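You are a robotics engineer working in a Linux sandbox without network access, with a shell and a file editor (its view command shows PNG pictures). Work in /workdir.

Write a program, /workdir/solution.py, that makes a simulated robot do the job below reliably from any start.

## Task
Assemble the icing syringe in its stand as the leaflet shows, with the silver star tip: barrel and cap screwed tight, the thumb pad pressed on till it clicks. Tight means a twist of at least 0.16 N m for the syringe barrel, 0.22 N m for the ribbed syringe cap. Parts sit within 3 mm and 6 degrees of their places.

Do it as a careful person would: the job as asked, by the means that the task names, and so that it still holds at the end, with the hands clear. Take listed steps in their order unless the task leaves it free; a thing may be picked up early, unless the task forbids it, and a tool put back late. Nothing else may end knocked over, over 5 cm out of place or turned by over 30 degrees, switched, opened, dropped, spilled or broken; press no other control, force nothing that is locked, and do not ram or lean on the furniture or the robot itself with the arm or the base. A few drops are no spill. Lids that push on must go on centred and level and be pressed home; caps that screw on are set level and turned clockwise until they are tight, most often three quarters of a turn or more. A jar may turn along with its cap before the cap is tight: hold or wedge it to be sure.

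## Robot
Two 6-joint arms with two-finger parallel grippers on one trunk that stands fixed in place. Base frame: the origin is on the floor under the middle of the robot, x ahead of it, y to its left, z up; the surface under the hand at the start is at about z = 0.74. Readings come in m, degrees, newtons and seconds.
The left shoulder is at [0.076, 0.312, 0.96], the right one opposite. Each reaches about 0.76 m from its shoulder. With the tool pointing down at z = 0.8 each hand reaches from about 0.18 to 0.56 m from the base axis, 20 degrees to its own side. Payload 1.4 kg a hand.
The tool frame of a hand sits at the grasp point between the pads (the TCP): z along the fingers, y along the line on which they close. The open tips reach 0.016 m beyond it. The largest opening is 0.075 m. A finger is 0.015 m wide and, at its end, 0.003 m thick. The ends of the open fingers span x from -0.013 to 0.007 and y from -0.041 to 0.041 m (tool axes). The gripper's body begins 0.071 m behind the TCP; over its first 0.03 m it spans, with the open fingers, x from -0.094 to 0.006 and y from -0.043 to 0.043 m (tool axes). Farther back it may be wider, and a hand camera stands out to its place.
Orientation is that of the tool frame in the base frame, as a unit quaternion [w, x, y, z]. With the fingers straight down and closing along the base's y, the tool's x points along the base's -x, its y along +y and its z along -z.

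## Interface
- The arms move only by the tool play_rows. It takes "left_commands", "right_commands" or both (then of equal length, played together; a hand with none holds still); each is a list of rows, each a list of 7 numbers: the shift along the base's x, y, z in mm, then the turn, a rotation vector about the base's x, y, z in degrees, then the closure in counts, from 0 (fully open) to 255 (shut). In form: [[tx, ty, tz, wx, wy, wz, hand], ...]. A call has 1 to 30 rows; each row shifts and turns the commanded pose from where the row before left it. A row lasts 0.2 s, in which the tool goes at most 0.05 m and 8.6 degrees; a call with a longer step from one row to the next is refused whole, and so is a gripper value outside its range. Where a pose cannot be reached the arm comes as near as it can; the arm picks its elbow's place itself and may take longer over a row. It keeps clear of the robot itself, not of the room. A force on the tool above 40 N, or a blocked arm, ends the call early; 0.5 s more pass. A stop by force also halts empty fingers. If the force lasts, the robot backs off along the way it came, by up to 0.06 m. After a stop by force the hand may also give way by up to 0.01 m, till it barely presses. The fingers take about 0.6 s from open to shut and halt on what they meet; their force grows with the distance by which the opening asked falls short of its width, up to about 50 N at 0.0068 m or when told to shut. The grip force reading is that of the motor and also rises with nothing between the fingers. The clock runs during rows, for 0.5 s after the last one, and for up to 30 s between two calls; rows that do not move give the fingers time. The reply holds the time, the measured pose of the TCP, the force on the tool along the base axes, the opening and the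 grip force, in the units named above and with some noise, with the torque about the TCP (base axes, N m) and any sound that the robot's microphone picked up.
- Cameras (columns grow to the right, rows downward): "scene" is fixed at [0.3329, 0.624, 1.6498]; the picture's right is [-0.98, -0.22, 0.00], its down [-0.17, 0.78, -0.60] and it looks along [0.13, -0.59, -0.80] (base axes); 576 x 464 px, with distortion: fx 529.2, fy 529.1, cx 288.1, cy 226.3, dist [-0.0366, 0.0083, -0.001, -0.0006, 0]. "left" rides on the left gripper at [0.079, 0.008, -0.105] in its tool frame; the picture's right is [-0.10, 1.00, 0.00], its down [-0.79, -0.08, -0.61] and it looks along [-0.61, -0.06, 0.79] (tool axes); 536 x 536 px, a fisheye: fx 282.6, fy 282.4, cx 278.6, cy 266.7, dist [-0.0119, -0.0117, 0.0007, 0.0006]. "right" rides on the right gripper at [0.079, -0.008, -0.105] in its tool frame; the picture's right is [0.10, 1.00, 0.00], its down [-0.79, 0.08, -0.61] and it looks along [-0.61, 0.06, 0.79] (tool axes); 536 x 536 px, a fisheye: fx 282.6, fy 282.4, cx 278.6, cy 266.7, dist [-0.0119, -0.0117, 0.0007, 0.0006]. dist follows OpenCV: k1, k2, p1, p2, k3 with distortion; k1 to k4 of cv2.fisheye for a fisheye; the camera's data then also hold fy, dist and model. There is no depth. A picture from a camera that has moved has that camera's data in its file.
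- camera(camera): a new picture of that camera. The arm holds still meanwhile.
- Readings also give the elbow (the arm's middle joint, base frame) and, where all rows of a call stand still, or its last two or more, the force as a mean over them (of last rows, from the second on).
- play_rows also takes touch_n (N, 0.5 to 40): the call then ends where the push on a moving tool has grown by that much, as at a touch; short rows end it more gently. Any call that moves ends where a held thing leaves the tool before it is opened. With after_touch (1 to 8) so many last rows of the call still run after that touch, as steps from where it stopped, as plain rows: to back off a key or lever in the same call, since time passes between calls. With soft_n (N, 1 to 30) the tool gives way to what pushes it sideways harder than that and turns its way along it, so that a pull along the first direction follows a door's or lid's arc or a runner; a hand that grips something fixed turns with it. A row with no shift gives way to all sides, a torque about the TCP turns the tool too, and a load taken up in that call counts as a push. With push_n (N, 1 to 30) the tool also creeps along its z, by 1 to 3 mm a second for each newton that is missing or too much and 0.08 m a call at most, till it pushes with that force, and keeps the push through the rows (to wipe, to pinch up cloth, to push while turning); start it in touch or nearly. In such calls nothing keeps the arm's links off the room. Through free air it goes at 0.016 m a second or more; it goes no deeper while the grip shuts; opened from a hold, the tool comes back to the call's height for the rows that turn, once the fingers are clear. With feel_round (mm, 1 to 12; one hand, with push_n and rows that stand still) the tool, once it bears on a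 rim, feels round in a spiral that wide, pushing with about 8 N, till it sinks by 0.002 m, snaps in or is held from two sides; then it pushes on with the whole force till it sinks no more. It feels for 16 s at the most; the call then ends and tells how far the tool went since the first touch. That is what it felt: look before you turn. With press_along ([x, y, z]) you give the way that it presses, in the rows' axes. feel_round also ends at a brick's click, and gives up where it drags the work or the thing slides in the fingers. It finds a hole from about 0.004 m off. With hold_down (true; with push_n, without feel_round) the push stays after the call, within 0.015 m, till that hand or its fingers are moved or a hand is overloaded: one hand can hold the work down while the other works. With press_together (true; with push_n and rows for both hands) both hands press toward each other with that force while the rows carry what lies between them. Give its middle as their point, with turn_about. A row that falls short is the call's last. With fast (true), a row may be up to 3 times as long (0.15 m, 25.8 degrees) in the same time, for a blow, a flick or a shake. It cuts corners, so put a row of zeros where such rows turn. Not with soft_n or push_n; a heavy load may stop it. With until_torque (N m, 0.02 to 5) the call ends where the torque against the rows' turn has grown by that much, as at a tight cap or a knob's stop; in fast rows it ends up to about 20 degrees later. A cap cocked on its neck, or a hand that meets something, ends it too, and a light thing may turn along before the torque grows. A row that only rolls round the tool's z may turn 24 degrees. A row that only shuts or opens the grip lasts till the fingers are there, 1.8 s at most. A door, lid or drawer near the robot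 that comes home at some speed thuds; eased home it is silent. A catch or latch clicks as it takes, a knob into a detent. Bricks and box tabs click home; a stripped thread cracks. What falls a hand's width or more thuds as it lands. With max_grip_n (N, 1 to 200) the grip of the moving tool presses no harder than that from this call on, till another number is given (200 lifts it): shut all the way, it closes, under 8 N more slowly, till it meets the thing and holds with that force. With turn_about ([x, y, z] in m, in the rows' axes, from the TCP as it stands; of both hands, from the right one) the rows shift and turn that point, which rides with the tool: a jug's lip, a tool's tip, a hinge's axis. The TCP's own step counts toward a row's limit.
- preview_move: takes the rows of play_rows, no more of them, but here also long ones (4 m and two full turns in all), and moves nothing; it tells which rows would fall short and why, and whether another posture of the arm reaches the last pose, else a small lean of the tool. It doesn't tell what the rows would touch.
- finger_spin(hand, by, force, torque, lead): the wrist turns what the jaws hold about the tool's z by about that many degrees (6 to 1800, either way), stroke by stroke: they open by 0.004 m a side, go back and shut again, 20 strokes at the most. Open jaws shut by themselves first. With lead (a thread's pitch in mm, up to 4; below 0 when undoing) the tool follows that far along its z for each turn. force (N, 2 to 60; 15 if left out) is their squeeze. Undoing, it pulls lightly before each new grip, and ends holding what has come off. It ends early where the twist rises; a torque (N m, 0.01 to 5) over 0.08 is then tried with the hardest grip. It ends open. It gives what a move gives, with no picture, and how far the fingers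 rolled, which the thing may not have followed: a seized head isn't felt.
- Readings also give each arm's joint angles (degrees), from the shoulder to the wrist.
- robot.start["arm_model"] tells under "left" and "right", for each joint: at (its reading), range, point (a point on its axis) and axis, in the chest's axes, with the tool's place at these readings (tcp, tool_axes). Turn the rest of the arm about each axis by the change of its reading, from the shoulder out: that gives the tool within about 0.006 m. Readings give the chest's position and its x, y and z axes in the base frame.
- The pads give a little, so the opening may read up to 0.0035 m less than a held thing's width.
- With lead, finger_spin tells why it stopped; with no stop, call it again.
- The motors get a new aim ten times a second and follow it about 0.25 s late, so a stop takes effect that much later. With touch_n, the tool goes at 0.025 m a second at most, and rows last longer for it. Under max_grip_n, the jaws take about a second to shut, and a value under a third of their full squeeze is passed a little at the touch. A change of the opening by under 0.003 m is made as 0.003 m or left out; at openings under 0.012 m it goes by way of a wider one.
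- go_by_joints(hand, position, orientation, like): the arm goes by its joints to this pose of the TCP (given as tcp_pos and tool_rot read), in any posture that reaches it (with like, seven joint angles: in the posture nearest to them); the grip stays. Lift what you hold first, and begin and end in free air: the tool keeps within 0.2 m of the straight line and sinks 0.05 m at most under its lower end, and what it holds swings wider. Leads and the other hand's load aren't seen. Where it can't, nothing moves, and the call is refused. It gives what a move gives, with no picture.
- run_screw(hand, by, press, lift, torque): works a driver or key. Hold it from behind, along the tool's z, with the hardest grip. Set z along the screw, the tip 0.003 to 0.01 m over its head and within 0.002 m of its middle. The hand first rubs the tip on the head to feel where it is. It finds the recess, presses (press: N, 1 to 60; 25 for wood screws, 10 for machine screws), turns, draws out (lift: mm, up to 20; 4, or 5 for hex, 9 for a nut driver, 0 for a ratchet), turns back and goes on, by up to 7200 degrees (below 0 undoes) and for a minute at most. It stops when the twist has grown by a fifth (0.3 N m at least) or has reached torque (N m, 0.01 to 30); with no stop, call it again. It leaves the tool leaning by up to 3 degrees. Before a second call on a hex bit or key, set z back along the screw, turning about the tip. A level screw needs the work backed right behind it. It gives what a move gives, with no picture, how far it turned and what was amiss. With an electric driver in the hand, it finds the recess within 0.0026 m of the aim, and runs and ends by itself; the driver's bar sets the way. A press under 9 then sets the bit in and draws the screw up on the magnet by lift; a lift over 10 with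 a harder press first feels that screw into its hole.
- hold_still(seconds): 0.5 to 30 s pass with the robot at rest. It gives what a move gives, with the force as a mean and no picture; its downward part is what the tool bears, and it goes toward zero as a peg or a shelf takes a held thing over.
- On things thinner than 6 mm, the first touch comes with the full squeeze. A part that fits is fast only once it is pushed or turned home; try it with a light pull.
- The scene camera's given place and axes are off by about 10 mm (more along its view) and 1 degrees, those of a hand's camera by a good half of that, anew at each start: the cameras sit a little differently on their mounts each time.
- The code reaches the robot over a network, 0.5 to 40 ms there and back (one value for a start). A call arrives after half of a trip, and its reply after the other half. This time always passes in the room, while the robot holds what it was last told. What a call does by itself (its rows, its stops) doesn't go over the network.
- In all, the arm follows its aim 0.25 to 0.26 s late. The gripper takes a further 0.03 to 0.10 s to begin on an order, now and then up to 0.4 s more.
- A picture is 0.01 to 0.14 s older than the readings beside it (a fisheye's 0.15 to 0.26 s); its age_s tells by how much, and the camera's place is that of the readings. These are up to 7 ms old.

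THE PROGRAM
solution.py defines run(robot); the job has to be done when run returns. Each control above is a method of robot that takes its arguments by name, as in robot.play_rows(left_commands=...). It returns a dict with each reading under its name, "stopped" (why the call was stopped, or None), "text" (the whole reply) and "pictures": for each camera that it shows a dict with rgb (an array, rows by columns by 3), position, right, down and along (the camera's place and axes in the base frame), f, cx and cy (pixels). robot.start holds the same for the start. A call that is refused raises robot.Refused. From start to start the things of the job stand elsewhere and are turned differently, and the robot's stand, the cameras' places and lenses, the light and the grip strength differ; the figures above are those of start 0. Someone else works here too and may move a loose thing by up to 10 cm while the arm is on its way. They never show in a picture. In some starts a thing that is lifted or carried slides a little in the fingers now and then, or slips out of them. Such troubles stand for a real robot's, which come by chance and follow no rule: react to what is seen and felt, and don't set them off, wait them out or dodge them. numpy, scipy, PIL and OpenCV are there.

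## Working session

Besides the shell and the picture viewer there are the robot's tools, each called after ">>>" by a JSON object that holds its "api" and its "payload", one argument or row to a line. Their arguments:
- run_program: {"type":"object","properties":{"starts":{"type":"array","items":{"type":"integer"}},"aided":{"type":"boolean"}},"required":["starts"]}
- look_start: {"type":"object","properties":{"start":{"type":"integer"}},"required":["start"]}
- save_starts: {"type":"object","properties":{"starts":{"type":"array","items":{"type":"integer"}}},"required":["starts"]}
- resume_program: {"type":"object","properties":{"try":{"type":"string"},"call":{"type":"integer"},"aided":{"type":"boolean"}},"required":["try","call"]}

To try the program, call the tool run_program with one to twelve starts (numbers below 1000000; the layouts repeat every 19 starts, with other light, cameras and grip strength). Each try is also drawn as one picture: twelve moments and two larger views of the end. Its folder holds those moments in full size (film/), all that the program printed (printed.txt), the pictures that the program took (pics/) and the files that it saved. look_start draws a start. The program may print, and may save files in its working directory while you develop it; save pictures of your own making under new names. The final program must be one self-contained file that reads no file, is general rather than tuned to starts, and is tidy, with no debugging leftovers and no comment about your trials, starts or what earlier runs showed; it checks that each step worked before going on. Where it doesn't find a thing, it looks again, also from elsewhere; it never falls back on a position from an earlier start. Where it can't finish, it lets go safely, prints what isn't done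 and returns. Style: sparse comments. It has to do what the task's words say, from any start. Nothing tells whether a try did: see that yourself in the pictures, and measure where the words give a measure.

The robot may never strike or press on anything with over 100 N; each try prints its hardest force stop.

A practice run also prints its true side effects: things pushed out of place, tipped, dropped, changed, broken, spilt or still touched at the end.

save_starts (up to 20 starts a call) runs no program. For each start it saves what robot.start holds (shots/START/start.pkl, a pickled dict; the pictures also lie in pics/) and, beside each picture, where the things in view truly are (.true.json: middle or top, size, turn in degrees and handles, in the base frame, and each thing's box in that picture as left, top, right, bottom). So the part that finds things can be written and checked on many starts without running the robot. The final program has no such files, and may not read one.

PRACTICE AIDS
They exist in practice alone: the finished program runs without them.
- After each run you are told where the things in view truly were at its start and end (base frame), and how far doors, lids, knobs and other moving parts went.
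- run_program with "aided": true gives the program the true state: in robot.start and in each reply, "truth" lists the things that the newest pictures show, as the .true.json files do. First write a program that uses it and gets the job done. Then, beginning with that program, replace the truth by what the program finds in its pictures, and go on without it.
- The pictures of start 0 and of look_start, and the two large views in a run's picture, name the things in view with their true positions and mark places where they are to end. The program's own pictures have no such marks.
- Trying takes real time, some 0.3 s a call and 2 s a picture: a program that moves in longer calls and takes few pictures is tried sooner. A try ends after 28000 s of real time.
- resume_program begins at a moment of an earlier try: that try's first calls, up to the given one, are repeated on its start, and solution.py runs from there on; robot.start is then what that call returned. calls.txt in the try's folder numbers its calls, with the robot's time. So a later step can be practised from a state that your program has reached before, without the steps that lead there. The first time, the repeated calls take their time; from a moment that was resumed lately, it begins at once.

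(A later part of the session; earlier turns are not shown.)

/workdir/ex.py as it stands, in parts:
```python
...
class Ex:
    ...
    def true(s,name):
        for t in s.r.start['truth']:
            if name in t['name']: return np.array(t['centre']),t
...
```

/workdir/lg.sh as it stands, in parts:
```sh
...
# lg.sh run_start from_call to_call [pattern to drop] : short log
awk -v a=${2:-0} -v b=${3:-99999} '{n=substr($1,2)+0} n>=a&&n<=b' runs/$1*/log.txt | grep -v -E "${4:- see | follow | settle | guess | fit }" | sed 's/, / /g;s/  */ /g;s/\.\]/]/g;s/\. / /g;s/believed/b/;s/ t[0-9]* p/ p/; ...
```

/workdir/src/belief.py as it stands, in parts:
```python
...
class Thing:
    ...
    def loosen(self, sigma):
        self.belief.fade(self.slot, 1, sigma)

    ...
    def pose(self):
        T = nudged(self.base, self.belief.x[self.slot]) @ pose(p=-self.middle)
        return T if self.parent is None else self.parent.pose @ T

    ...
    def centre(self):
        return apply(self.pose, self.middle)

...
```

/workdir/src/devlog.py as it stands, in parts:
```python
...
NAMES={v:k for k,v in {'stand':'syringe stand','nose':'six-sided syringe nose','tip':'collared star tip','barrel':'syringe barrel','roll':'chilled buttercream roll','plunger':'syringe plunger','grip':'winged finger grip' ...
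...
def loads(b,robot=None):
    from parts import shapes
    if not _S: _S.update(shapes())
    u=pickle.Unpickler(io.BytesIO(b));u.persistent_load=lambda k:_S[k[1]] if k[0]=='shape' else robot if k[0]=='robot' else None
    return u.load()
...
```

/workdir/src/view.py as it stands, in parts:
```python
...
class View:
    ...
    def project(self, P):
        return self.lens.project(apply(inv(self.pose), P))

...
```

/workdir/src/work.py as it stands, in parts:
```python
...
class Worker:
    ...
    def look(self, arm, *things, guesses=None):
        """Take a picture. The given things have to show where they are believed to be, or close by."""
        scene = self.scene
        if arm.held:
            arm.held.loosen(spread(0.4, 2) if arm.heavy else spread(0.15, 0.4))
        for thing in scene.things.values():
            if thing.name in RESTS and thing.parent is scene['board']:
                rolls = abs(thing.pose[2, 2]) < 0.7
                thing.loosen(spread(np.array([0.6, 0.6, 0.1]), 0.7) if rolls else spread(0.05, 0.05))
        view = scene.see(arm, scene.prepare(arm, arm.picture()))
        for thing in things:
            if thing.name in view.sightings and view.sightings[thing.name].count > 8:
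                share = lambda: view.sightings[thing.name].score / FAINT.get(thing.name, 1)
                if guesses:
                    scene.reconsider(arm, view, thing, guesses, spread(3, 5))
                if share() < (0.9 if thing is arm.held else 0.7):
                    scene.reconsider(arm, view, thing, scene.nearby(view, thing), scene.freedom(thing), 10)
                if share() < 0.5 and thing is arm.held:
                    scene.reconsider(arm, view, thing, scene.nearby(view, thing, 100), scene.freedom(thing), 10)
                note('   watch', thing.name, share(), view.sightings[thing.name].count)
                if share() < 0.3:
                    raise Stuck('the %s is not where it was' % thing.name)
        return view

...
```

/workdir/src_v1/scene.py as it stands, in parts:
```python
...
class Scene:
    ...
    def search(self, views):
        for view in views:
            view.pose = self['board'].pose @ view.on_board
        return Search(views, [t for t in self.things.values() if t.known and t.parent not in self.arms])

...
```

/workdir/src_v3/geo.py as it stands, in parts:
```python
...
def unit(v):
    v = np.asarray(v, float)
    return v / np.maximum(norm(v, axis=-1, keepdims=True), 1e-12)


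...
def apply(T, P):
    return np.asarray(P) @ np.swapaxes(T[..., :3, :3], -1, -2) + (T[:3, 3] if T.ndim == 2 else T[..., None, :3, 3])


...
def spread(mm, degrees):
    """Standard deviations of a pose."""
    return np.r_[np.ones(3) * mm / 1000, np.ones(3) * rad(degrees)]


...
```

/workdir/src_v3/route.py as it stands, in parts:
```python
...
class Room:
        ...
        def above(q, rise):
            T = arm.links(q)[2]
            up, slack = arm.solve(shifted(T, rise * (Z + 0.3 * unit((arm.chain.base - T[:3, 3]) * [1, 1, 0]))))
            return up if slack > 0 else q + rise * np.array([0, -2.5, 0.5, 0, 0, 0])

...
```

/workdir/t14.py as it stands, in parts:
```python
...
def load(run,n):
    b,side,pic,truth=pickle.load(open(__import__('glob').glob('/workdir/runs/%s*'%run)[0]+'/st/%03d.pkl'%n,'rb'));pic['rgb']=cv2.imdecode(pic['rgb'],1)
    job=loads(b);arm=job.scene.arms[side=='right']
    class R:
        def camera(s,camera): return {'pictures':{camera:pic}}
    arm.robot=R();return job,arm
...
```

```bash
cd /workdir && for d in runs/042_start9 runs/042_start14 runs/042_start0 runs/042_start12 runs/043_start2 runs/043_start6 runs/043_start10 runs/043_start15 runs/043_start16; do echo == $d; awk '/checkpoint grip/{f=1} /checkpoint cap/{f=0} f' $d/log.txt | grep -E "pick|above|landed|lowered|wriggled|RETRY|STUCK" | sed 's/, / /g;s/  */ /g;s/\.\]/]/g;s/\. / /g;s/believed/b/;s/ t[0-9]* p[0-9]*//;s/ yaw -*[0-9]*//;s/grip true/T/' | cut -c1-120 | head -10; done
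```

```text
== runs/042_start9
c333 pick grip right 1.667 beta 12 [-0.0015 0.0015 0.0178]
c348 above [0.3 -0.1 2.7 | 0.6 -0.3 -0.2] T [ 1 1 193] tilt 1 b [-0.3 -0.3 195.2]
c349 landed [-0.8 -1.0 -6.2 | -0.7 0.6 -0.1] T [ 0 0 184] tilt 1 b [-1.4 -1.1 186.3]
c350 lowered 0.1768 [-0.9 -0.6 0.3 | 0.1 0.0 -0.2] 2 T [ 0 0 179] tilt 0 b [-1.4 -0.7 181.6]
c351 lowered 0.1749 [-0.0 -0.8 0.6 | -0.0 0.0 0.2] 0.4 T [ 0 0 178] tilt 0 b [-0.6 -0.9 180.1]
== runs/042_start14
c357 pick grip right 1.759 beta 12 [0.002 0.0005 0.0178]
c376 above [0.4 0.2 4.5 | 0.4 -0.3 -0.1] T [ 1 0 195] tilt 1 b [-0.1 0.7 197.0]
c377 landed [-0.2 -0.6 -3.4 | -0.6 0.6 -0.0] T [ 1 0 188] tilt 3 b [-0.7 -0.0 189.1]
c378 lowered 0.1796 [-0.5 0.2 0.7 | 0.3 -0.2 0.1] 0.5 T [ 1 0 183] tilt 2 b [-1.0 0.7 184.8]
c379 lowered 0.175 [0.6 -1.4 -2.6 | -0.4 0.3 -0.2] 1.6 T [ 1 0 176] tilt 3 b [0.2 -0.9 176.9]
== runs/042_start0
c348 pick grip right 2.689 beta 12 [-0.002 0.0005 0.0178]
c378 above [-0.1 0.1 3.9 | 0.9 -0.4 -0.2] T [ 0 0 194] tilt 1 b [0.1 -0.1 196.4]
c379 landed [-0.4 -0.8 -4.1 | -0.4 0.2 -0.2] T [ -1 0 186] tilt 1 b [-0.2 -0.9 188.4]
c380 lowered 0.1789 [-0.2 -0.2 -2.0 | -0.2 0.1 0.1] 1.3 T [ 0 0 179] tilt 1 b [-0.0 -0.3 181.4]
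c381 lowered 0.175 [-0.3 -0.5 0.3 | -0.2 0.0 0.1] 1 T [ 0 0 177] tilt 1 b [-0.1 -0.6 179.7]
== runs/042_start12
c369 pick grip right 1.958 beta 12 [0.0018 0.001 0.0178]
c400 above [0.4 0.6 3.1 | 0.2 -0.4 0.2] T [ 1 1 194] tilt 1 b [0.1 0.1 195.6]
c401 landed [0.4 0.1 -0.9 | -0.5 0.1 0.1] T [ 1 1 190] tilt 6 b [0.2 -0.2 191.6]
c402 lowered 0.1821 [0.7 -0.6 5.1 | 0.3 -0.3 -0.1] 3.8 T [ 1 1 190] tilt 6 b [0.4 -1.0 191.6]
c403 wriggled [-1.1 0.8 2.8 | 0.3 0.1 0.1] T [ 0 0 187] tilt 7 b [-1.4 0.4 189.3]
c403 RETRY grip [-1.1 0.8 9.9 | 0.3 0.1 0.1]
c415 above [0.3 0.1 4.1 | 0.4 -0.2 0.1] T [ 1 0 195] tilt 2 b [-0.1 -0.3 196.5]
c416 landed [-0.1 -0.4 -3.1 | -0.5 0.8 -0.0] T [ 0 0 188] tilt 3 b [-0.4 -0.6 189.4]
c417 lowered 0.1799 [-0.9 -0.3 1.0 | 0.2 -0.1 0.1] 1.2 T [ 0 -1 184] tilt 2 b [-1.3 -0.6 185.3]
c418 lowered 0.175 [0.1 -0.9 -2.1 | -0.2 0.2 -0.1] 1.9 T [ 0 0 176] tilt 2 b [-0.2 -1.2 177.4]
== runs/043_start2
c359 pick grip right 2.172 beta 0 [0 0 0.018]
c385 above [-0.3 0.4 4.2 | 0.8 -0.3 0.2] T [ 0 1 194] tilt 2 b [-0.4 0.4 196.7]
c386 landed [-0.9 -0.6 -3.9 | -0.5 0.6 0.1] T [ -1 1 187] tilt 3 b [-0.9 -0.5 188.5]
c387 lowered 0.1791 [0.6 -0.1 1.3 | -0.1 -0.1 0.2] 1.4 T [ 0 1 182] tilt 3 b [0.5 -0.1 184.8]
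c388 lowered 0.175 [-0.6 -0.3 -0.2 | 0.0 -0.0 -0.3] 0.4 T [ 0 1 177] tilt 3 b [-0.6 -0.3 179.3]
== runs/043_start6
c342 pick grip right 1.631 beta 12 [0.0015 0.0015 0.0178]
c361 above [-0.1 0.2 3.6 | 0.4 -0.4 -0.1] T [ 1 1 194] tilt 1 b [-0.4 0.3 196.1]
c362 landed [-0.5 0.2 -0.9 | -0.2 0.1 -0.0] T [ 1 0 190] tilt 6 b [-0.7 0.3 191.6]
c363 lowered 0.1821 [0.3 -0.7 2.5 | -0.1 -0.1 -0.2] 4.2 T [ 1 0 187] tilt 16 b [0.1 -0.6 189.0]
c364 lowered 0.1771 [-1.0 1.4 6.0 | -0.1 -0.1 0.2] 10.8 T [ 1 0 186] tilt 16 b [-1.2 1.5 187.6]
c366 wriggled [-1.9 -1.1 7.3 | -7.8 12.2 -5.7] T [ 1 0 186] tilt 14 b [-1.0 -0.3 188.7]
c366 RETRY grip [-1.9 -1.1 9.3 | -7.8 12.2 -5.7]
c368 STUCK the grip does not go in
c411 above [0.0 -0.1 3.7 | 0.6 -0.5 0.2] T [ 1 1 194] tilt 2 b [-0.5 -0.2 196.2]
c412 landed [-0.7 -0.7 -4.0 | -0.3 0.5 0.2] T [ 1 0 187] tilt 1 b [-1.1 -0.6 188.5]
== runs/043_start10
c327 pick grip right 2.132 beta 12 [0.0026 0.0007 0.0177]
c357 above [-0.3 0.3 3.2 | 0.4 -0.6 0.1] T [ 0 1 194] tilt 0 b [-0.7 0.4 195.7]
c358 landed [-0.8 -0.7 -6.2 | -0.7 0.7 0.0] T [ 0 0 185] tilt 2 b [-1.0 -0.5 186.3]
c359 lowered 0.1768 [0.2 -1.0 -0.5 | -0.2 0.1 -0.1] 1.7 T [ 0 0 179] tilt 2 b [-0.0 -0.9 180.8]
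c360 lowered 0.175 [-1.2 0.3 -1.4 | -0.2 0.1 0.2] 0.6 T [ 0 0 177] tilt 2 b [-1.4 0.4 178.2]
== runs/043_start15
c320 pick grip right 1.639 beta 12 [0.0015 0.0015 0.0178]
c335 above [0.0 0.5 3.5 | 0.6 -0.3 -0.0] T [ 2 2 194] tilt 2 b [-0.3 0.0 196.0]
c336 landed [-0.7 0.1 -0.1 | 0.0 0.2 0.0] T [ 1 1 190] tilt 4 b [-0.9 -0.3 192.4]
c337 lowered 0.1829 [-0.1 -0.3 4.9 | 0.1 0.1 -0.1] 5.6 T [ 1 1 190] tilt 4 b [-0.4 -0.7 192.3]
c339 wriggled [-0.9 -1.8 -0.2 | -4.4 2.9 -1.5] T [ 1 0 184] tilt 5 b [-0.9 -1.8 187.1]
c340 lowered 0.1779 [0.6 -1.2 1.0 | -0.1 0.2 0.0] 1.5 T [ 0 1 181] tilt 2 b [0.4 -1.6 183.4]
c341 lowered 0.175 [-1.1 0.0 0.3 | -0.1 0.1 0.1] 1 T [ 0 1 177] tilt 2 b [-1.3 -0.3 179.8]
== runs/043_start16
c333 pick grip right 1.616 beta 0 [0 0 0.018]
c339 pick grip right 1.647 beta 0 [0 0 0.018]
c342 STUCK the grip is not where it was
c368 pick grip right 1.751 beta 0 [0 0 0.018]
c405 above [0.6 1.6 3.5 | 0.9 -0.2 -0.1] T [ -1 3 194] tilt 1 b [0.5 1.2 196.0]
c406 landed [-0.0 1.0 1.3 | 0.5 -0.1 0.0] T [ 0 1 193] tilt 0 b [-0.1 0.7 193.8]
c407 lowered 0.1843 [0.9 -0.4 5.1 | 0.0 -0.5 0.1] 5.5 T [ 0 0 193] tilt 1 b [0.8 -0.6 193.9]
c409 wriggled [0.7 -0.8 0.2 | -0.4 -0.0 -1.9] T [ -1 1 186] tilt 1 b [0.5 -1.0 189.0]
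c410 lowered 0.1793 [0.3 -0.2 0.3 | 0.1 -0.1 0.0] 1 T [ -1 1 181] tilt 1 b [0.1 -0.5 184.2]
c411 lowered 0.1752 [1.0 -1.0 -0.5 | 0.0 -0.2 -0.1] 2.2 T [ -1 1 178] tilt 1 b [0.8 -1.3 179.2]
```

```bash
cd /workdir && cat > t21.py <<'E'
import re,glob,sys,numpy as np,collections
D=collections.defaultdict(list)
for f in [f for r in sys.argv[1:] for f in glob.glob('runs/%s*/log.txt'%r)]:
    for l in open(f):
        m=re.search(r'  (above|CHECK).* (\w+) true \[(.*?)\] yaw.*believed \[(.*?)\]',l)
        if m:
            t=np.array(m[3].split(),float);b=np.array(eval('['+m[4].replace('np.float64','')+']'))
            if np.abs(t-b).max()<5: D[m[1],m[2]].append(t-b)
for k,v in sorted(D.items()): print(k,len(v),np.mean(v,0).round(1),np.std(v,0).round(1))
E
python t21.py 039 042 043; cat dims.json | head -50; cat t17.py; cat src/hand.py src/lens.py
```

```text
('CHECK', 'barrel') 12 [ 0.2 -0.3 -0.4] [0.2 0.4 0.2]
('CHECK', 'cap') 8 [-0.4  0.3  2.3] [0.6 0.4 0.9]
('CHECK', 'grip') 10 [ 0.2  0.1 -0.4] [0.5 0.5 0.2]
('CHECK', 'nose') 15 [ 0.  -0.2  0.9] [0.2 0.2 0.2]
('CHECK', 'pad') 7 [ 0.1  0.3 -0.1] [0.4 0.5 0.4]
('CHECK', 'plunger') 10 [ 0.2 -0.  -0.3] [0.4 0.3 0.1]
('CHECK', 'roll') 10 [ 0.3  0.4 -0.1] [0.4 0.4 0.2]
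('CHECK', 'tip') 15 [-0.2  0.2  0.1] [0.6 0.6 0.6]
('above', 'barrel') 53 [ 0.5  0.1 -1.3] [1.4 1.1 0.8]
('above', 'cap') 8 [ 0.4 -0.  -0.1] [0.7 0.6 0.5]
('above', 'grip') 13 [ 0.8  0.7 -2. ] [0.9 0.7 0.3]
('above', 'nose') 15 [-0.3  0.1  1.5] [0.8 1.1 0.5]
('above', 'pad') 7 [ 0.3  0.1 -0.1] [0.8 1.3 0.7]
('above', 'plunger') 11 [ 1.1  0.6 -1.7] [1. 1. 1.]
('above', 'roll') 10 [ 0.2 -0.2 -0.8] [0.6 0.7 0.7]
('above', 'tip') 15 [-0.6  1.   0.2] [0.7 0.9 0.6]
{"stand": {"R": 60, "h": 14.64, "c": 0.28, "pr": 3.79, "pR": 26.16, "z0": 51.84, "rR": 32.21, "H": 64, "ri": 13.76, "zf": 56.04, "af": 40.41}, "nose": {"af": 40, "hh": 19.64, "nr": 16.74, "H": 30, "ri": 9.18, "c": 0.44}, "star": {"r0": 5.38, "r1": 10.16, "zc": 44.17, "R": 12, "H": 53, "ri": 8.48}, "roll": {"r0": 13.65, "R": 16, "c": 4.18, "H": 62, "cb": 3.93, "rb": 13.05}, "barrel": {"R": 22, "zs": 92.27, "nr": 19.37, "H": 112, "l0": 25.36, "dl": 14.06}, "plunger": {"R": 16.5, "h": 8.92, "r": 5.98, "zs": 76.1, "rs": 3.84, "H": 84, "c": 1.13}, "winged": {"R": 25.54, "w": 9.2, "L": 53, "H": 9, "ri": 19.61}, "cap": {"R": 24.5, "H": 17, "ri": 5.96, "t": 1.45}, "thumb": {"ri": 4.56, "r": 8.8, "z1": 6.03, "z2": 10.2, "R": 16, "H": 20, "c": 0.44}, "board": {"w": 138.11, "l": 798.04, "t": 10}, "table": {"x0": -321.88, "x1": 492.11, "y0": -681.29, "y1": 682.3}, "block": {"x0": -19.78, "x1": 20.67, "y0": 162.17, "y1": 255.49, "h": 36}}"t17.py run name n...: belief after the picture against the truth, relative to the stand"
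from t14 import *
import glob
run,name=sys.argv[1:3]
for n in map(int,sys.argv[3:]):
    job,arm=load(run,n);truth=pickle.load(open(glob.glob('/workdir/runs/%s*'%run)[0]+'/st/%03d.pkl'%n,'rb'))[3]
    Dev.last={'truth':truth};S=job.scene;t=S[name]
    try: v=job.look(arm,t)
    except Stuck as e: print(e)
    J=t.jacobian()-job.stand.jacobian();A=np.linalg.inv(twists(np.eye(3),apply(t.pose,t.middle)));sd=np.sqrt(np.diag(A@J@S.belief.P@J.T@A.T))
    print(n,tru(S,name),'tilt %.1f'%angle(t.pose[:3,2],Z),'sd',fmt(sd))
from view import *

OPEN = 0.075
MOUNTS = {'left': pose(rot(rad([-28.45, -31.3, 91.75])), [0.079, 0.0078, -0.1047]),
          'right': pose(rot(rad([-30.6, -27.7, 81.1])), [0.079, -0.0078, -0.1042])}
FINGER = np.array([[-43.5, 0, -40.4], [-17.8, 0, -0.7], [-4.2, 0, 15.1], [6.5, 0, 14.75], [6.9, 2.45, 14.5],
                   [7.1, 7.15, -12.5], [7.3, 22.8, -50.7]]) / 1000


def both_fingers(P, gap):
    P = P + [0, gap / 2, 0]
    return np.r_[P, P * [1, -1, 1]]


def hand_corners(gap):
    finger = np.array([[7, 0, 16], [7, 3, 16], [-6, 0, 16], [-6, 3, 16], [-18, 0, 0], [-18, 5, 0], [7, 24, -50],
                       [-55, 0, -33], [-55, 15, -33], [-94, 0, -48], [-94, 24, -50]]) / 1000
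    a = np.arange(12) * np.pi / 6
    rings = [np.c_[r * np.cos(a) + x, r * np.sin(a), z + 0 * a] for x, r, z in
             ((-44, 51, -61), (-44, 35, -120), (-44, 35, -175), (82, 18, -108), (82, 18, -136))]
    return np.r_[both_fingers(finger, gap), np.concatenate(rings) / 1000]


def hand_distance(P, gap, camera=True):
    """Roughly how far points in the tool's frame are from the hand."""
    x, y, z = np.moveaxis(np.float32(P) * 1000, -1, 0)
    y, r = abs(y) - gap * 500, np.hypot(x + 44, y)
    outer = np.minimum(y - 5.2 + 0.17 * z, 0.92 * (y - 2 + 0.42 * z))
    back = np.minimum(0.7 * (z - x - 20), 0.36 * (2.6 * z - x + 28))
    finger = np.maximum.reduce([-y, outer, y - 25, x - 7, back, -94 - x, z - 16, -70 - z])
    body = np.minimum(np.maximum.reduce([r - 51, z + 61, -101 - z]), np.maximum.reduce([r - 35, z + 70, -200 - z]))
    d = np.minimum(finger, body)
    if camera:
        d = np.minimum(d, norm(np.float32(P) * 1000 - np.float32([82, 0, -122]), axis=-1) - 20)
    return d / 1000


def hand_hides(P, eye, gap):
    """Which points the hand hides from another camera; all in the tool's frame."""
    d, t = unit(eye - P), np.full(len(P), 0.002)
    hidden = np.zeros(len(P), bool)
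    for _ in range(14):
        step = hand_distance(P + t[:, None] * d, gap)
        hidden |= step < 0.0008
        t = np.minimum(t + np.maximum(step, 0.003), norm(eye - P, axis=1))
    return hidden


def hand_mask(view, mount, gap):
    """Where the picture shows the hand that carries its camera."""
    end = [[-45, 0, -40], [-18, 0, -0.7], [-4, 0, 15], [7, 0, 15], [7, 2.5, 15], [7, 7.2, -12.5], [7, 0, -12.5]]
    root = [[7, 7.2, -12.5], [7, 0, -12.5], [-45, 0, -40], [7.5, 24, -50], [8, 25, -72], [8, 0, -72], [-60, 0, -72],
            [-60, 25, -72]]
    mask, t = np.zeros(view.free.shape, np.uint8), np.linspace(0, 1, 5)[:, None, None, None]
    for piece in (end, root):
        for P in np.split(both_fingers(np.array(piece) / 1000, gap), 2):
            P = (P * t + P[:, None] * (1 - t)).reshape(-1, 3)
            cv2.fillConvexPoly(mask, cv2.convexHull(np.int32(view.lens.project(apply(inv(mount), P)))), 1)
    uv = view.lens.project(apply(inv(mount), [[0.008, y, -0.062] for y in np.linspace(-0.062, 0.062, 15)]))
    cv2.fillPoly(mask, [np.int32(np.r_[uv, [[uv[-1, 0], 600], [uv[0, 0], 600]]])], 1)
    return cv2.dilate(mask, np.ones((5, 5), np.uint8))


def fit_mount(views, side):
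    """The camera's true place on the hand, from the outline of the open fingers."""
    sides = np.array([[0, -1, 0], [0, -1, 0], [0, -1, 1], [0, 0, 1], [0, 1, 0], [0, 1, 0]], float)
    P, tangent, out = [], [], []
    for a, b, facing in zip(FINGER, FINGER[1:], sides):
        n = max(2, int(norm(b - a) / 0.0015))
        P += list(a + np.outer((np.arange(n) + 0.5) / n, b - a))
        tangent, out = tangent + [unit(b - a)] * n, out + [facing] * n
    outline = [both_fingers(np.array(P), OPEN), both_fingers(np.array(tangent), 0), both_fingers(np.array(out), 0),
               np.zeros(2 * len(P), int)]
    x, sigma = np.zeros(6), spread(5, 0.4)
    for reach in (25, 25, 20, 12, 8, 6, 4, 3, 2, 2, 2):
        C, H, g = nudged(MOUNTS[side], x), np.diag(sigma ** -2), -x / sigma ** 2
        for view in views:
            P, gain, shift, weight = view.edges(C, outline, reach, ramp(view.image.max(2), 85, 55))
            h, b = normal_equations(-np.c_[gain, np.cross(P - C[:3, 3], gain)], shift, weight, reach)
            H, g = H + h, g + b
        x += np.linalg.solve(H, g)
    return nudged(MOUNTS[side], x)
from geo import *


class Lens:
    def __init__(self, pic):
        self.f = np.array([pic['f'], pic['fy']])
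        self.c = np.array([pic['cx'], pic['cy']])
        self.k = np.r_[np.asarray(pic['dist'])[3::-1], 1]

    def project(self, P):
        r = np.maximum(norm(P[..., :2], axis=-1), 1e-9)
        t = np.minimum(np.arctan2(r, P[..., 2]), 1.5)
        return self.c + self.f * P[..., :2] * (t * np.polyval(self.k, t * t) / r)[..., None]

    def rays(self, uv):
        m = (np.asarray(uv, float) - self.c) / self.f
        d = np.maximum(norm(m, axis=-1), 1e-9)
        t = d
        for _ in range(6):
            t = d / np.polyval(self.k, t * t)
        return np.concatenate([m * (np.sin(t) / d)[..., None], np.cos(t)[..., None]], -1)


def camera_pose(pic):
    R = np.array([pic['right'], pic['down'], pic['along']]).T
    return pose(Rotation.from_matrix(R).as_matrix(), pic['position'])
```

```bash
cd /workdir && grep -E "above.*grip" runs/043_start{6,15,10}/log.txt | cut -c1-60; cat ovm.py; sed -n 1,200p src/shape.py
```

```text
runs/043_start6/log.txt:c361 t609 p80    above [-0.1 0.2 3.6
runs/043_start6/log.txt:c411 t718 p92    above [0.0 -0.1 3.7
runs/043_start15/log.txt:c335 t562 p77    above [0.0 0.5 3.5
runs/043_start10/log.txt:c357 t606 p78    above [-0.3 0.3 3.
import sys,cv2,glob
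from mont import mont
r=glob.glob('/workdir/runs/%s*'%sys.argv[1])[0]
ims=[]
for a in sys.argv[2:]:
    im=cv2.imread(r+'/ov/%03d.jpg'%int(a))[260:1000,130:940];cv2.putText(im,a,(10,40),0,1.2,(0,255,255),2);ims.append(im)
c=2 if len(ims) in(2,4) else 3 if len(ims)<=9 else 4
mont(ims,min(c,len(ims)),'/workdir/v/a.png',{2:.9,3:.7,4:.55}[c])
from geo import *


class Shape:
    """A solid of turned and extruded pieces (given in mm): its edges, and a voxel grid for what it hides."""

    def __init__(self, turned=(), prisms=(), cuts=(), lines=(), step=1.5, voxel=0.5, clear=False):
        self.step, self.voxel, self.clear = step, voxel, clear
        self.creases, self.cones = [], []
        for profile, *at in turned:
            self._turn(np.array(profile, float), np.array([*(at[0] if at else (0, 0)), 0.0]))
        for outline, z0, z1 in prisms:
            self._extrude(np.array(outline, float), z0, z1, 1)
        for outline, z0, z1 in cuts:
            self._extrude(np.array(outline, float), z0, z1, -1)
        for r, z in lines:
            e = self._circle(r)
            self._add(r * e + z * Z, np.cross(Z, e), e, e, 2)
        P, tangent, n1, n2, kind, edge = map(np.concatenate, zip(*self.creases))
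        self.cones = np.array(self.cones).reshape(-1, 8) / ([1000] * 5 + [1] * 3)
        self.box = np.array([P.min(0), P.max(0)]) / 1000
        self._fill(turned, prisms, cuts)
        P, e = P / 1000, 0.0015 * voxel
        real = np.where(kind == 1, self.holds(P + e * unit(n1 - n2)) & self.holds(P + e * unit(n2 - n1)),
                        self.holds(P - e * (n1 + n2)))
        self.P, self.tangent, self.n1, self.n2, self.kind, self.edge = (v[real] for v in (P, tangent, n1, n2, kind, edge))
        self._hollow()

    def _circle(self, r):
        a = np.linspace(0, 2 * np.pi, max(12, int(2 * np.pi * r / self.step)), endpoint=False)
        return np.stack([np.cos(a), np.sin(a), 0 * a], -1)

    def _add(self, P, tangent, n1, n2, kind):
        one = np.ones(len(P), int)
        self.creases.append([P, tangent + 0 * P, n1 + 0 * P, n2 + 0 * P, kind * one, len(self.creases) * one])

    def _turn(self, profile, at):
        d = np.roll(profile, -1, 0) - profile
        normals = unit(d[:, ::-1] * [1, -1])
        for i, (r, z) in enumerate(profile):
            a, b = normals[i - 1], normals[i]
            if r > 0:
                e = self._circle(r)
                self._add(at + r * e + z * Z, np.cross(Z, e), a[0] * e + a[1] * Z, b[0] * e + b[1] * Z,
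                          int(a[0] * b[1] < a[1] * b[0]))
            n = int(norm(d[i]) / self.step) if b[0] > 0.2 else 0
            for t in (np.arange(n) + 0.5) / max(n, 1):
                self.cones.append([*at, *(profile[i] + t * d[i]), *b, len(self.creases) - 1])

    def _extrude(self, outline, z0, z1, side):
        d = np.roll(outline, -1, 0) - outline
        normals = side * unit(np.c_[d[:, 1], -d[:, 0], 0 * d[:, 0]])
        for i, corner in enumerate(outline):
            n = max(1, int(norm(d[i]) / self.step))
            P = np.c_[corner + np.outer((np.arange(n) + 0.5) / n, d[i]), np.zeros(n)]
            self._add(P + z1 * Z, unit([*d[i], 0]), normals[i], Z, 0)
            self._add(P + z0 * Z, unit([*d[i], 0]), normals[i], -side * Z, int(side < 0))
            n = int((z1 - z0) / self.step)
            P = np.r_[corner, 0] + np.outer(z0 + (np.arange(n) + 0.5) / max(n, 1) * (z1 - z0), Z)
            self._add(P, Z, normals[i - 1], normals[i], int(side * np.cross(normals[i - 1], normals[i])[2] < 0))

    def _fill(self, turned, prisms, cuts):
        self.low, high = self.box * 1000 + [[-2 * self.voxel], [2 * self.voxel]]
        x, y, z = (np.arange(a, b, self.voxel) + self.voxel / 2 for a, b in zip(self.low, high))
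        grid = np.zeros((len(x), len(y), len(z)), bool)
        for profile, *at in turned:
            cx, cy = at[0] if at else (0, 0)
            r = np.round(np.hypot(x[:, None] - cx, y - cy) * 10).astype(int)
            section = np.zeros((r.max() + 1, 10 * int(z[-1] - z[0] + 2)), np.uint8)
            cv2.fillPoly(section, [np.int32(np.round((np.array(profile)[:, ::-1] - [z[0], 0]) * 10))], 1)
            grid |= (section[:, np.round((z - z[0]) * 10).astype(int)] > 0)[r]
        for pieces, value in ((prisms, True), (cuts, False)):
            for outline, z0, z1 in pieces:
                plan = np.zeros(grid.shape[:2], np.uint8)
                corners = (np.array(outline)[:, ::-1] - [y[0], x[0]]) / self.voxel
                cv2.fillPoly(plan, [np.int32(np.round(corners * 16))], 1, shift=4)
                grid[(plan > 0)[..., None] & (z > z0) & (z < z1)] = value
        self.grid = grid

    def _hollow(self):
        grid, self.grid = self.grid, ndimage.binary_erosion(self.grid)
        skin = (np.argwhere(grid & ~self.grid) + 0.5) * self.voxel + self.low
        self.skin = np.random.default_rng(0).permutation(skin)[:3000] / 1000

    def holds(self, P):
        i = np.clip(((P * 1000 - self.low) / self.voxel).astype(np.int32), 0, np.array(self.grid.shape) - 1)
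        return self.grid[i[..., 0], i[..., 1], i[..., 2]]

    def hides(self, P, eye):
        """Which of the points this solid hides from the eye."""
        d = unit(eye - P) + 1e-12
        a, b = (self.box[:, None] - P) / d
        near = np.maximum(np.minimum(a, b).max(1), 0.002 * self.voxel)
        far = np.minimum(np.maximum(a, b).min(1), norm(eye - P, axis=1))
        hit = near < far
        t = near[hit, None] + (far - near)[hit, None] * np.linspace(0, 1, 40) ** 1.3
        hit[hit] = self.holds(P[hit, None] + t[..., None] * d[hit, None]).any(1)
        return hit

    def contours(self, eye):
        """The edge points that the eye sees: place, tangent, outward side, kind (0 outline, 1 crease, 2 line), number."""
        to = unit(eye - self.P)
        f1, f2 = np.sum(to * self.n1, 1), np.sum(to * self.n2, 1)
        outline = (self.kind == 0) & (f1 * f2 < 0)
        crease = (np.minimum(f1, f2) > 0) & (np.sum(self.n1 * self.n2, 1) < 0.9)
        keep = outline | crease | ((self.kind == 2) & (abs(f1) > 0.25))
        at, (r, z, nr, nz, number) = self.cones[:, :3], self.cones[:, 3:].T
        e = eye - at
        cos = (r * nr - nz * (e[:, 2] - z)) / (nr * np.maximum(np.hypot(e[:, 0], e[:, 1]), 1e-6))
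        found = [(self.P[keep], self.tangent[keep], (self.n1 + self.n2)[keep],
                  np.where(self.kind == 2, 2, ~outline)[keep], self.edge[keep])]
        for side in (-1, 1):
            a = np.arctan2(e[:, 1], e[:, 0]) + side * np.arccos(np.clip(cos, -1, 1))
            out = np.stack([np.cos(a), np.sin(a), 0 * a], -1)
            cone = (at + r[:, None] * out + np.outer(z, Z), np.outer(nr, Z) - nz[:, None] * out,
                    nr[:, None] * out + np.outer(nz, Z), np.zeros(len(a), int), 1000 + number.astype(int))
            found.append([v[abs(cos) < 1] for v in cone])
        found = [np.concatenate(v) for v in zip(*found)]
        seen = ~self.hides(found[0], eye) & ~self.holds(found[0] + unit(found[2]) * 0.003 * self.voxel)
        return [v[seen | (found[3] == 2)] for v in found]
```

```bash
cd /workdir && cat t14.py | head -12; cat > t22.py <<'E'
"zoom on a thing with its believed outline"
from t14 import *
run,name,n=sys.argv[1],sys.argv[2],int(sys.argv[3])
job,arm=load(run,n);S=job.scene;t=S[name];v=job.look(arm,t)
s=v.sightings[name];uv=v.project(apply(t.pose,s.points[0]));lo=np.int32(uv.min(0)-25).clip(0);hi=np.int32(uv.max(0)+25)
k=1300/max(hi-lo);im=cv2.resize(v.rgb[lo[1]:hi[1],lo[0]:hi[0],::-1],None,fx=k,fy=k,interpolation=cv2.INTER_CUBIC)
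for (u,w),kind in zip(uv,s.points[3]): cv2.circle(im,(int((u-lo[0]+.5)*k),int((w-lo[1]+.5)*k)),2,[(0,255,0),(255,0,0),(0,255,255)][kind],-1)
for o in sys.argv[4:]:
  for u,w in v.project(apply(S[o].pose,v.sightings[o].points[0])): cv2.circle(im,(int((u-lo[0]+.5)*k),int((w-lo[1]+.5)*k)),1,(0,0,0),-1)
cv2.imwrite('v/a.png',cv2.rotate(im,cv2.ROTATE_180))
E
python t22.py 043_start6 grip 80 barrel
```

```text
"slip recovery offline: t14.py run n:name ..."
import sys,os
os.environ['OMP_NUM_THREADS']=os.environ['OPENBLAS_NUM_THREADS']='1'
sys.path[:0]=['/workdir/src']
from devlog import *
from job import *
import devlog
rng=np.random.default_rng(1)
def load(run,n):
    b,side,pic,truth=pickle.load(open(__import__('glob').glob('/workdir/runs/%s*'%run)[0]+'/st/%03d.pkl'%n,'rb'));pic['rgb']=cv2.imdecode(pic['rgb'],1)
    job=loads(b);arm=job.scene.arms[side=='right']
    class R:
```

View /workdir/v/a.png

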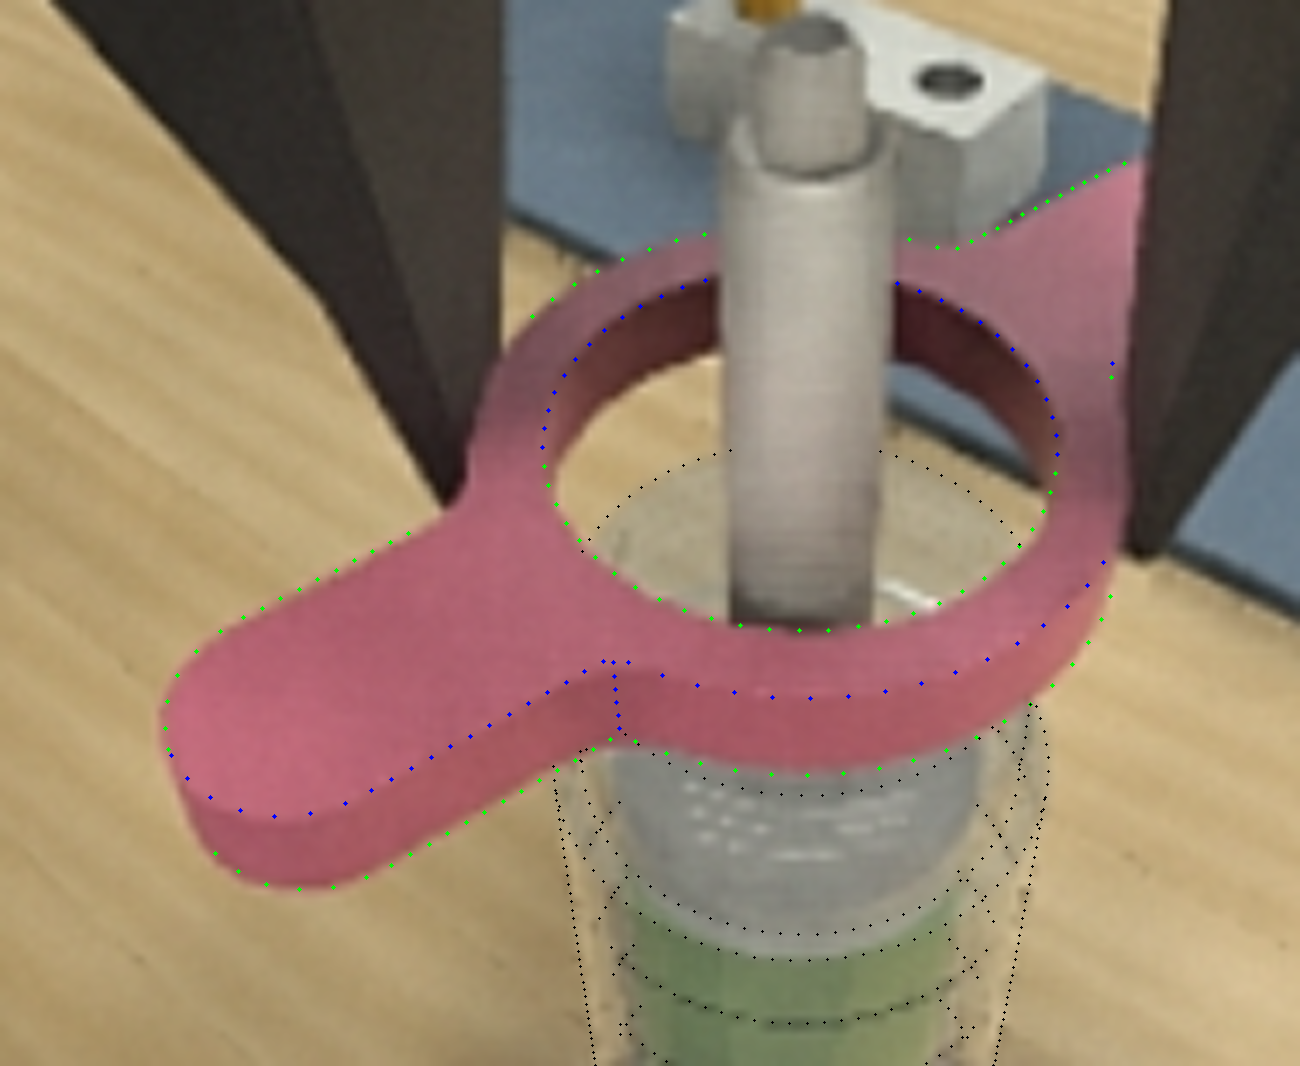

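```bash
cd /workdir && python t17.py 043_start6 grip 76 77 78 79 80 81; python t17.py 043_start15 grip 73 74 75 76 77;  python t17.py 043_start10 grip 74 75 76 77 78; grep -E "p(79|80) .* see" runs/043_start6/log.txt
```

```text
76  grip true [ 187. -218.   13.] yaw -185 tilt 19, believed [186.4, -218.1, 14.2] tilt 19.1 sd [1.2 1.1 0.7 | 0.3 0.3 0.4]
77  grip true [ 187. -218.   13.] yaw -185 tilt 19, believed [186.4, -218.1, 14.1] tilt 19.0 sd [1.3 1.1 0.8 | 0.2 0.3 0.4]
78  grip true [ 187. -218.   42.] yaw -186 tilt 19, believed [186.2, -217.1, 44.3] tilt 18.8 sd [1.3 1.2 0.8 | 0.5 0.5 0.7]
79  grip true [  0.   1. 255.] yaw -119 tilt 0, believed [-1.9, -0.0, 257.1] tilt 0.6 sd [0.5 0.5 0.5 | 0.5 0.5 0.5]
80  grip true [  2.   2. 199.] yaw -119 tilt 2, believed [0.6, 1.5, 201.4] tilt 1.6 sd [0.4 0.3 0.4 | 0.5 0.5 0.5]
81  grip true [  1.   0. 186.] yaw -125 tilt 14, believed [-1.0, -0.3, 188.7] tilt 14.5 sd [0.4 0.4 0.5 | 0.5 0.5 0.7]
73  grip true [ 189. -184.   14.] yaw 106 tilt 0, believed [188.5, -184.3, 15.5] tilt 0.4 sd [2.5 2.5 0.7 | 0.3 0.3 0.8]
74  grip true [ 189. -184.   14.] yaw 106 tilt 0, believed [188.4, -184.3, 15.6] tilt 0.4 sd [2.5 2.5 0.7 | 0.3 0.2 0.8]
75  grip true [ 189. -185.   45.] yaw 106 tilt 0, believed [187.8, -185.2, 46.6] tilt 0.9 sd [2.5 2.5 0.9 | 0.6 0.5 0.9]
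76  grip true [ -1.   1. 254.] yaw 149 tilt 1, believed [-2.7, -1.3, 256.1] tilt 0.8 sd [0.4 0.5 0.5 | 0.4 0.5 0.9]
77  grip true [  1.   1. 200.] yaw 149 tilt 3, believed [-0.3, -0.6, 202.2] tilt 2.0 sd [0.3 0.4 0.4 | 0.4 0.5 0.8]
74  grip true [ 260. -174.   14.] yaw -209 tilt 0, believed [260.3, -174.5, 16.5] tilt 0.7 sd [1.0 1.5 0.8 | 0.3 0.2 0.3]
75  grip true [ 260. -174.   14.] yaw -209 tilt 0, believed [260.2, -174.4, 16.5] tilt 0.7 sd [1.0 1.5 0.8 | 0.3 0.2 0.3]
76  grip true [ 261. -174.   45.] yaw -209 tilt 0, believed [261.1, -173.9, 47.5] tilt 0.9 sd [1.1 1.5 0.9 | 0.5 0.4 0.4]
77  grip true [  2.   1. 257.] yaw -149 tilt 1, believed [0.4, 0.5, 258.2] tilt 0.6 sd [0.4 0.5 0.4 | 0.4 0.4 0.4]
78  grip true [  1.   1. 201.] yaw -150 tilt 1, believed [-0.0, 0.3, 202.3] tilt 1.7 sd [0.3 0.3 0.3 | 0.4 0.4 0.4]
c356 t600 p79     see r tab0.69/78 boa0.82/282 blo0.58/58 lea0.71/117 sta0.66/274 nos0.16/90 tip0.55/8 bar0.54/344 rol0.66/83 plu0.41/171 gri0.76/187 cap0.86/65
c358 t605 p80     see r tab0.50/104 boa0.79/227 blo0.74/80 lea0.68/100 sta0.70/333 nos0.23/107 tip0.42/12 bar0.55/401 rol0.61/107 plu0.51/210 gri0.75/173 cap0.88/46
```

```bash
cd /workdir && cat > t23.py <<'E'
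"believed heights of all things over a run"
from t14 import *
run=sys.argv[1]
for n in map(int,sys.argv[2:]):
    job,arm=load(run,n);S=job.scene
    truth={NAMES.get(t['name'],t['name']):t for t in pickle.load(open(__import__('glob').glob('/workdir/runs/%s*'%run)[0]+'/st/%03d.pkl'%n,'rb'))[3]}
    print(n,' '.join('%s %.1f'%(k[:3],(S[k].centre[2]-truth[k]['centre'][2])*1000) for k in RESTS if k in truth and S[k].known),'board %.1f'%((S['board'].pose[2,3]-BOARD)*1000), 'mount',np.round((arm.mount[:3,3]-MOUNTS[arm.side][:3,3])*1000,1))
E
python t23.py 043_start10 20 30 40 50 60 70 74 76 78 82 90;python t23.py 043_start15 20 30 40 50 60 70 74 76 78 82 90; python - <<'E'
import json,glob
for t in json.load(open(sorted(glob.glob('/workdir/shots/10/pics/*scene.true.json'))[0])): print(t) if isinstance(t,dict) else print(t)
E
```

```text
20 sta -0.3 gri 0.5 nos -1.2 pad 0.5 rol 0.0 cap 0.3 bar -0.4 plu 0.5 tip 0.5 board 0.0 mount [-7.1 -1.7  6.1]
30 sta -0.1 gri 0.5 nos -0.6 pad 0.5 rol -0.1 cap 0.3 bar 0.0 plu 0.4 tip -0.4 board 0.0 mount [-7.1 -1.7  6.1]
40 sta -0.4 gri 0.8 nos -1.1 pad 0.2 rol 0.2 cap 0.3 bar 0.3 plu 0.6 tip -0.3 board 0.0 mount [-7.1 -1.7  6.1]
50 sta -0.7 gri 0.8 nos -1.5 pad 0.0 rol 0.2 cap 0.0 bar -0.9 plu 0.3 tip -1.1 board 0.0 mount [-6.4 -4.3  5.3]
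60 sta -0.9 gri 0.9 nos -1.7 pad -0.0 rol -0.3 cap 0.0 bar -0.6 plu 0.2 tip -0.3 board 0.0 mount [-7.1 -1.7  6.1]
70 sta -0.9 gri 1.2 nos -1.7 pad -0.0 rol -0.2 cap 0.0 bar -0.2 plu 1.2 tip -0.2 board 0.0 mount [-6.4 -4.3  5.3]
74 sta -0.9 gri 1.5 nos -1.6 pad -0.4 rol 0.0 cap -0.1 bar -0.1 plu -0.4 tip -0.2 board 0.0 mount [-6.4 -4.3  5.3]
76 sta -0.9 gri 1.2 nos -1.6 pad -1.1 rol 0.0 cap -0.1 bar -0.2 plu -0.5 tip -0.2 board 0.0 mount [-6.4 -4.3  5.3]
78 sta -0.9 gri 0.4 nos -1.7 pad -1.3 rol -0.0 cap -0.0 bar -0.2 plu -0.5 tip -0.3 board 0.0 mount [-6.4 -4.3  5.3]
82 sta -0.9 gri -0.7 nos -1.7 pad -1.3 rol -0.0 cap -0.1 bar -0.2 plu -0.2 tip -0.2 board 0.0 mount [-6.4 -4.3  5.3]
90 sta -1.1 gri -0.5 nos -1.8 pad -1.2 rol -0.1 cap -0.5 bar -0.4 plu -0.3 tip -0.4 board 0.0 mount [-6.4 -4.3  5.3]
20 sta 0.0 gri 0.6 nos -0.6 pad -1.0 rol 0.2 cap 0.4 bar -0.2 plu 0.3 tip -0.4 board 0.0 mount [ 2.  -0.8 -5.1]
30 sta -0.3 gri 1.0 nos -1.5 pad -0.9 rol -0.5 cap 0.6 bar -0.4 plu 0.3 tip -4.1 board 0.0 mount [ 2.  -0.8 -5.1]
40 sta -0.6 gri 0.7 nos -1.3 pad -1.0 rol -0.5 cap 0.6 bar -0.8 plu 0.5 tip -2.7 board 0.0 mount [ 2.  -0.8 -5.1]
50 sta -0.6 gri 0.7 nos -1.2 pad -1.0 rol -0.6 cap 0.6 bar 1.7 plu 0.4 tip -1.4 board 0.0 mount [ 2.  -0.8 -5.1]
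60 sta -0.6 gri 0.6 nos -1.3 pad -1.0 rol 2.0 cap 0.5 bar -0.3 plu 0.3 tip -0.1 board 0.0 mount [ 2.  -0.8 -5.1]
70 sta -0.2 gri 0.9 nos -0.9 pad -1.1 rol 0.2 cap 0.6 bar 0.3 plu 1.2 tip 0.6 board 0.0 mount [-1.3 -7.3 -4.7]
74 sta -0.3 gri 1.2 nos -1.0 pad -1.0 rol 0.1 cap 0.6 bar 0.2 plu -0.0 tip 0.6 board 0.0 mount [-1.3 -7.3 -4.7]
76 sta -0.3 gri 1.9 nos -1.0 pad -1.1 rol 0.1 cap 0.7 bar 0.2 plu -0.0 tip 0.6 board 0.0 mount [-1.3 -7.3 -4.7]
78 sta -0.5 gri 2.3 nos -1.1 pad -1.1 rol -0.1 cap 0.7 bar 0.0 plu -0.1 tip 0.4 board 0.0 mount [-1.3 -7.3 -4.7]
82 sta -0.7 gri -0.5 nos -1.3 pad -0.8 rol -0.3 cap 0.7 bar -0.1 plu -0.0 tip 0.3 board 0.0 mount [-1.3 -7.3 -4.7]
90 sta -0.8 gri 0.2 nos -1.4 pad -0.6 rol -0.3 cap -1.0 bar -0.2 plu -0.1 tip 0.2 board 0.0 mount [-1.3 -7.3 -4.7]
time_s
things
```

```bash
cd /workdir && nproc && cat > t24.py <<'E'
"bias of the in-hand estimate just above the mate: t24.py name runs..."
from t14 import *
import re,glob,multiprocessing as mp
name=sys.argv[1];jobs=[]
for r in sys.argv[2:]:
  for f in glob.glob('runs/%s*/log.txt'%r):
    for l in open(f):
        m=re.search(r' p(\d+) +above.* %s true'%name,l)
        if m and os.path.exists(os.path.dirname(f)+'/st/%03d.pkl'%int(m[1])): jobs.append((f.split('/')[1],int(m[1])))
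def one(a):
    run,n=a
    b,side,pic,truth=pickle.load(open('runs/%s/st/%03d.pkl'%a,'rb'));pic['rgb']=cv2.imdecode(pic['rgb'],1)
    job=loads(b);arm=job.scene.arms[side=='right']
    class R:
        def camera(s,camera): return {'pictures':{camera:pic}}
    arm.robot=R();S=job.scene;t=S[name];t.loosen(spread(2,1))
    truth={NAMES.get(t['name'],t['name']):t for t in truth}
    try: v=job.look(arm,t)
    except Stuck: return None
    d=(np.array(truth[name]['centre'])-truth['stand']['centre']-(t.centre-S['stand'].centre))*1000
    h=unit((t.centre-v.pose[:3,3])*[1,1,0])
    return np.r_[d@h,d@np.cross(Z,h),d[2],v.sightings[name].score]
with mp.Pool(8) as p: R=np.array([r for r in p.map(one,jobs[:24]) if r is not None and abs(r[:3]).max()<5])
print(name,len(R),'away,side,up,score',R.mean(0).round(2),R.std(0).round(2))
E
for n in grip plunger nose tip cap pad roll; do python t24.py $n 042 043; done
```

```text
2
grip 12 away,side,up,score [ 1.19 -0.3  -2.09  0.75] [0.62 0.47 0.52 0.03]
plunger 10 away,side,up,score [ 1.2  -0.05 -1.47  0.64] [0.84 0.55 1.03 0.06]
nose 12 away,side,up,score [-0.69 -0.01  1.5   0.72] [0.73 0.34 0.45 0.05]
tip 12 away,side,up,score [-1.59  0.24  0.16  0.72] [0.88 0.49 0.68 0.05]
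cap 7 away,side,up,score [ 0.11 -0.08 -0.37  0.72] [0.42 0.54 0.63 0.04]
pad 6 away,side,up,score [ 0.51 -0.25 -0.58  0.76] [1.25 0.21 0.76 0.04]
roll 9 away,side,up,score [ 0.33  0.39 -0.93  0.8 ] [0.52 0.4  0.62 0.06]
```

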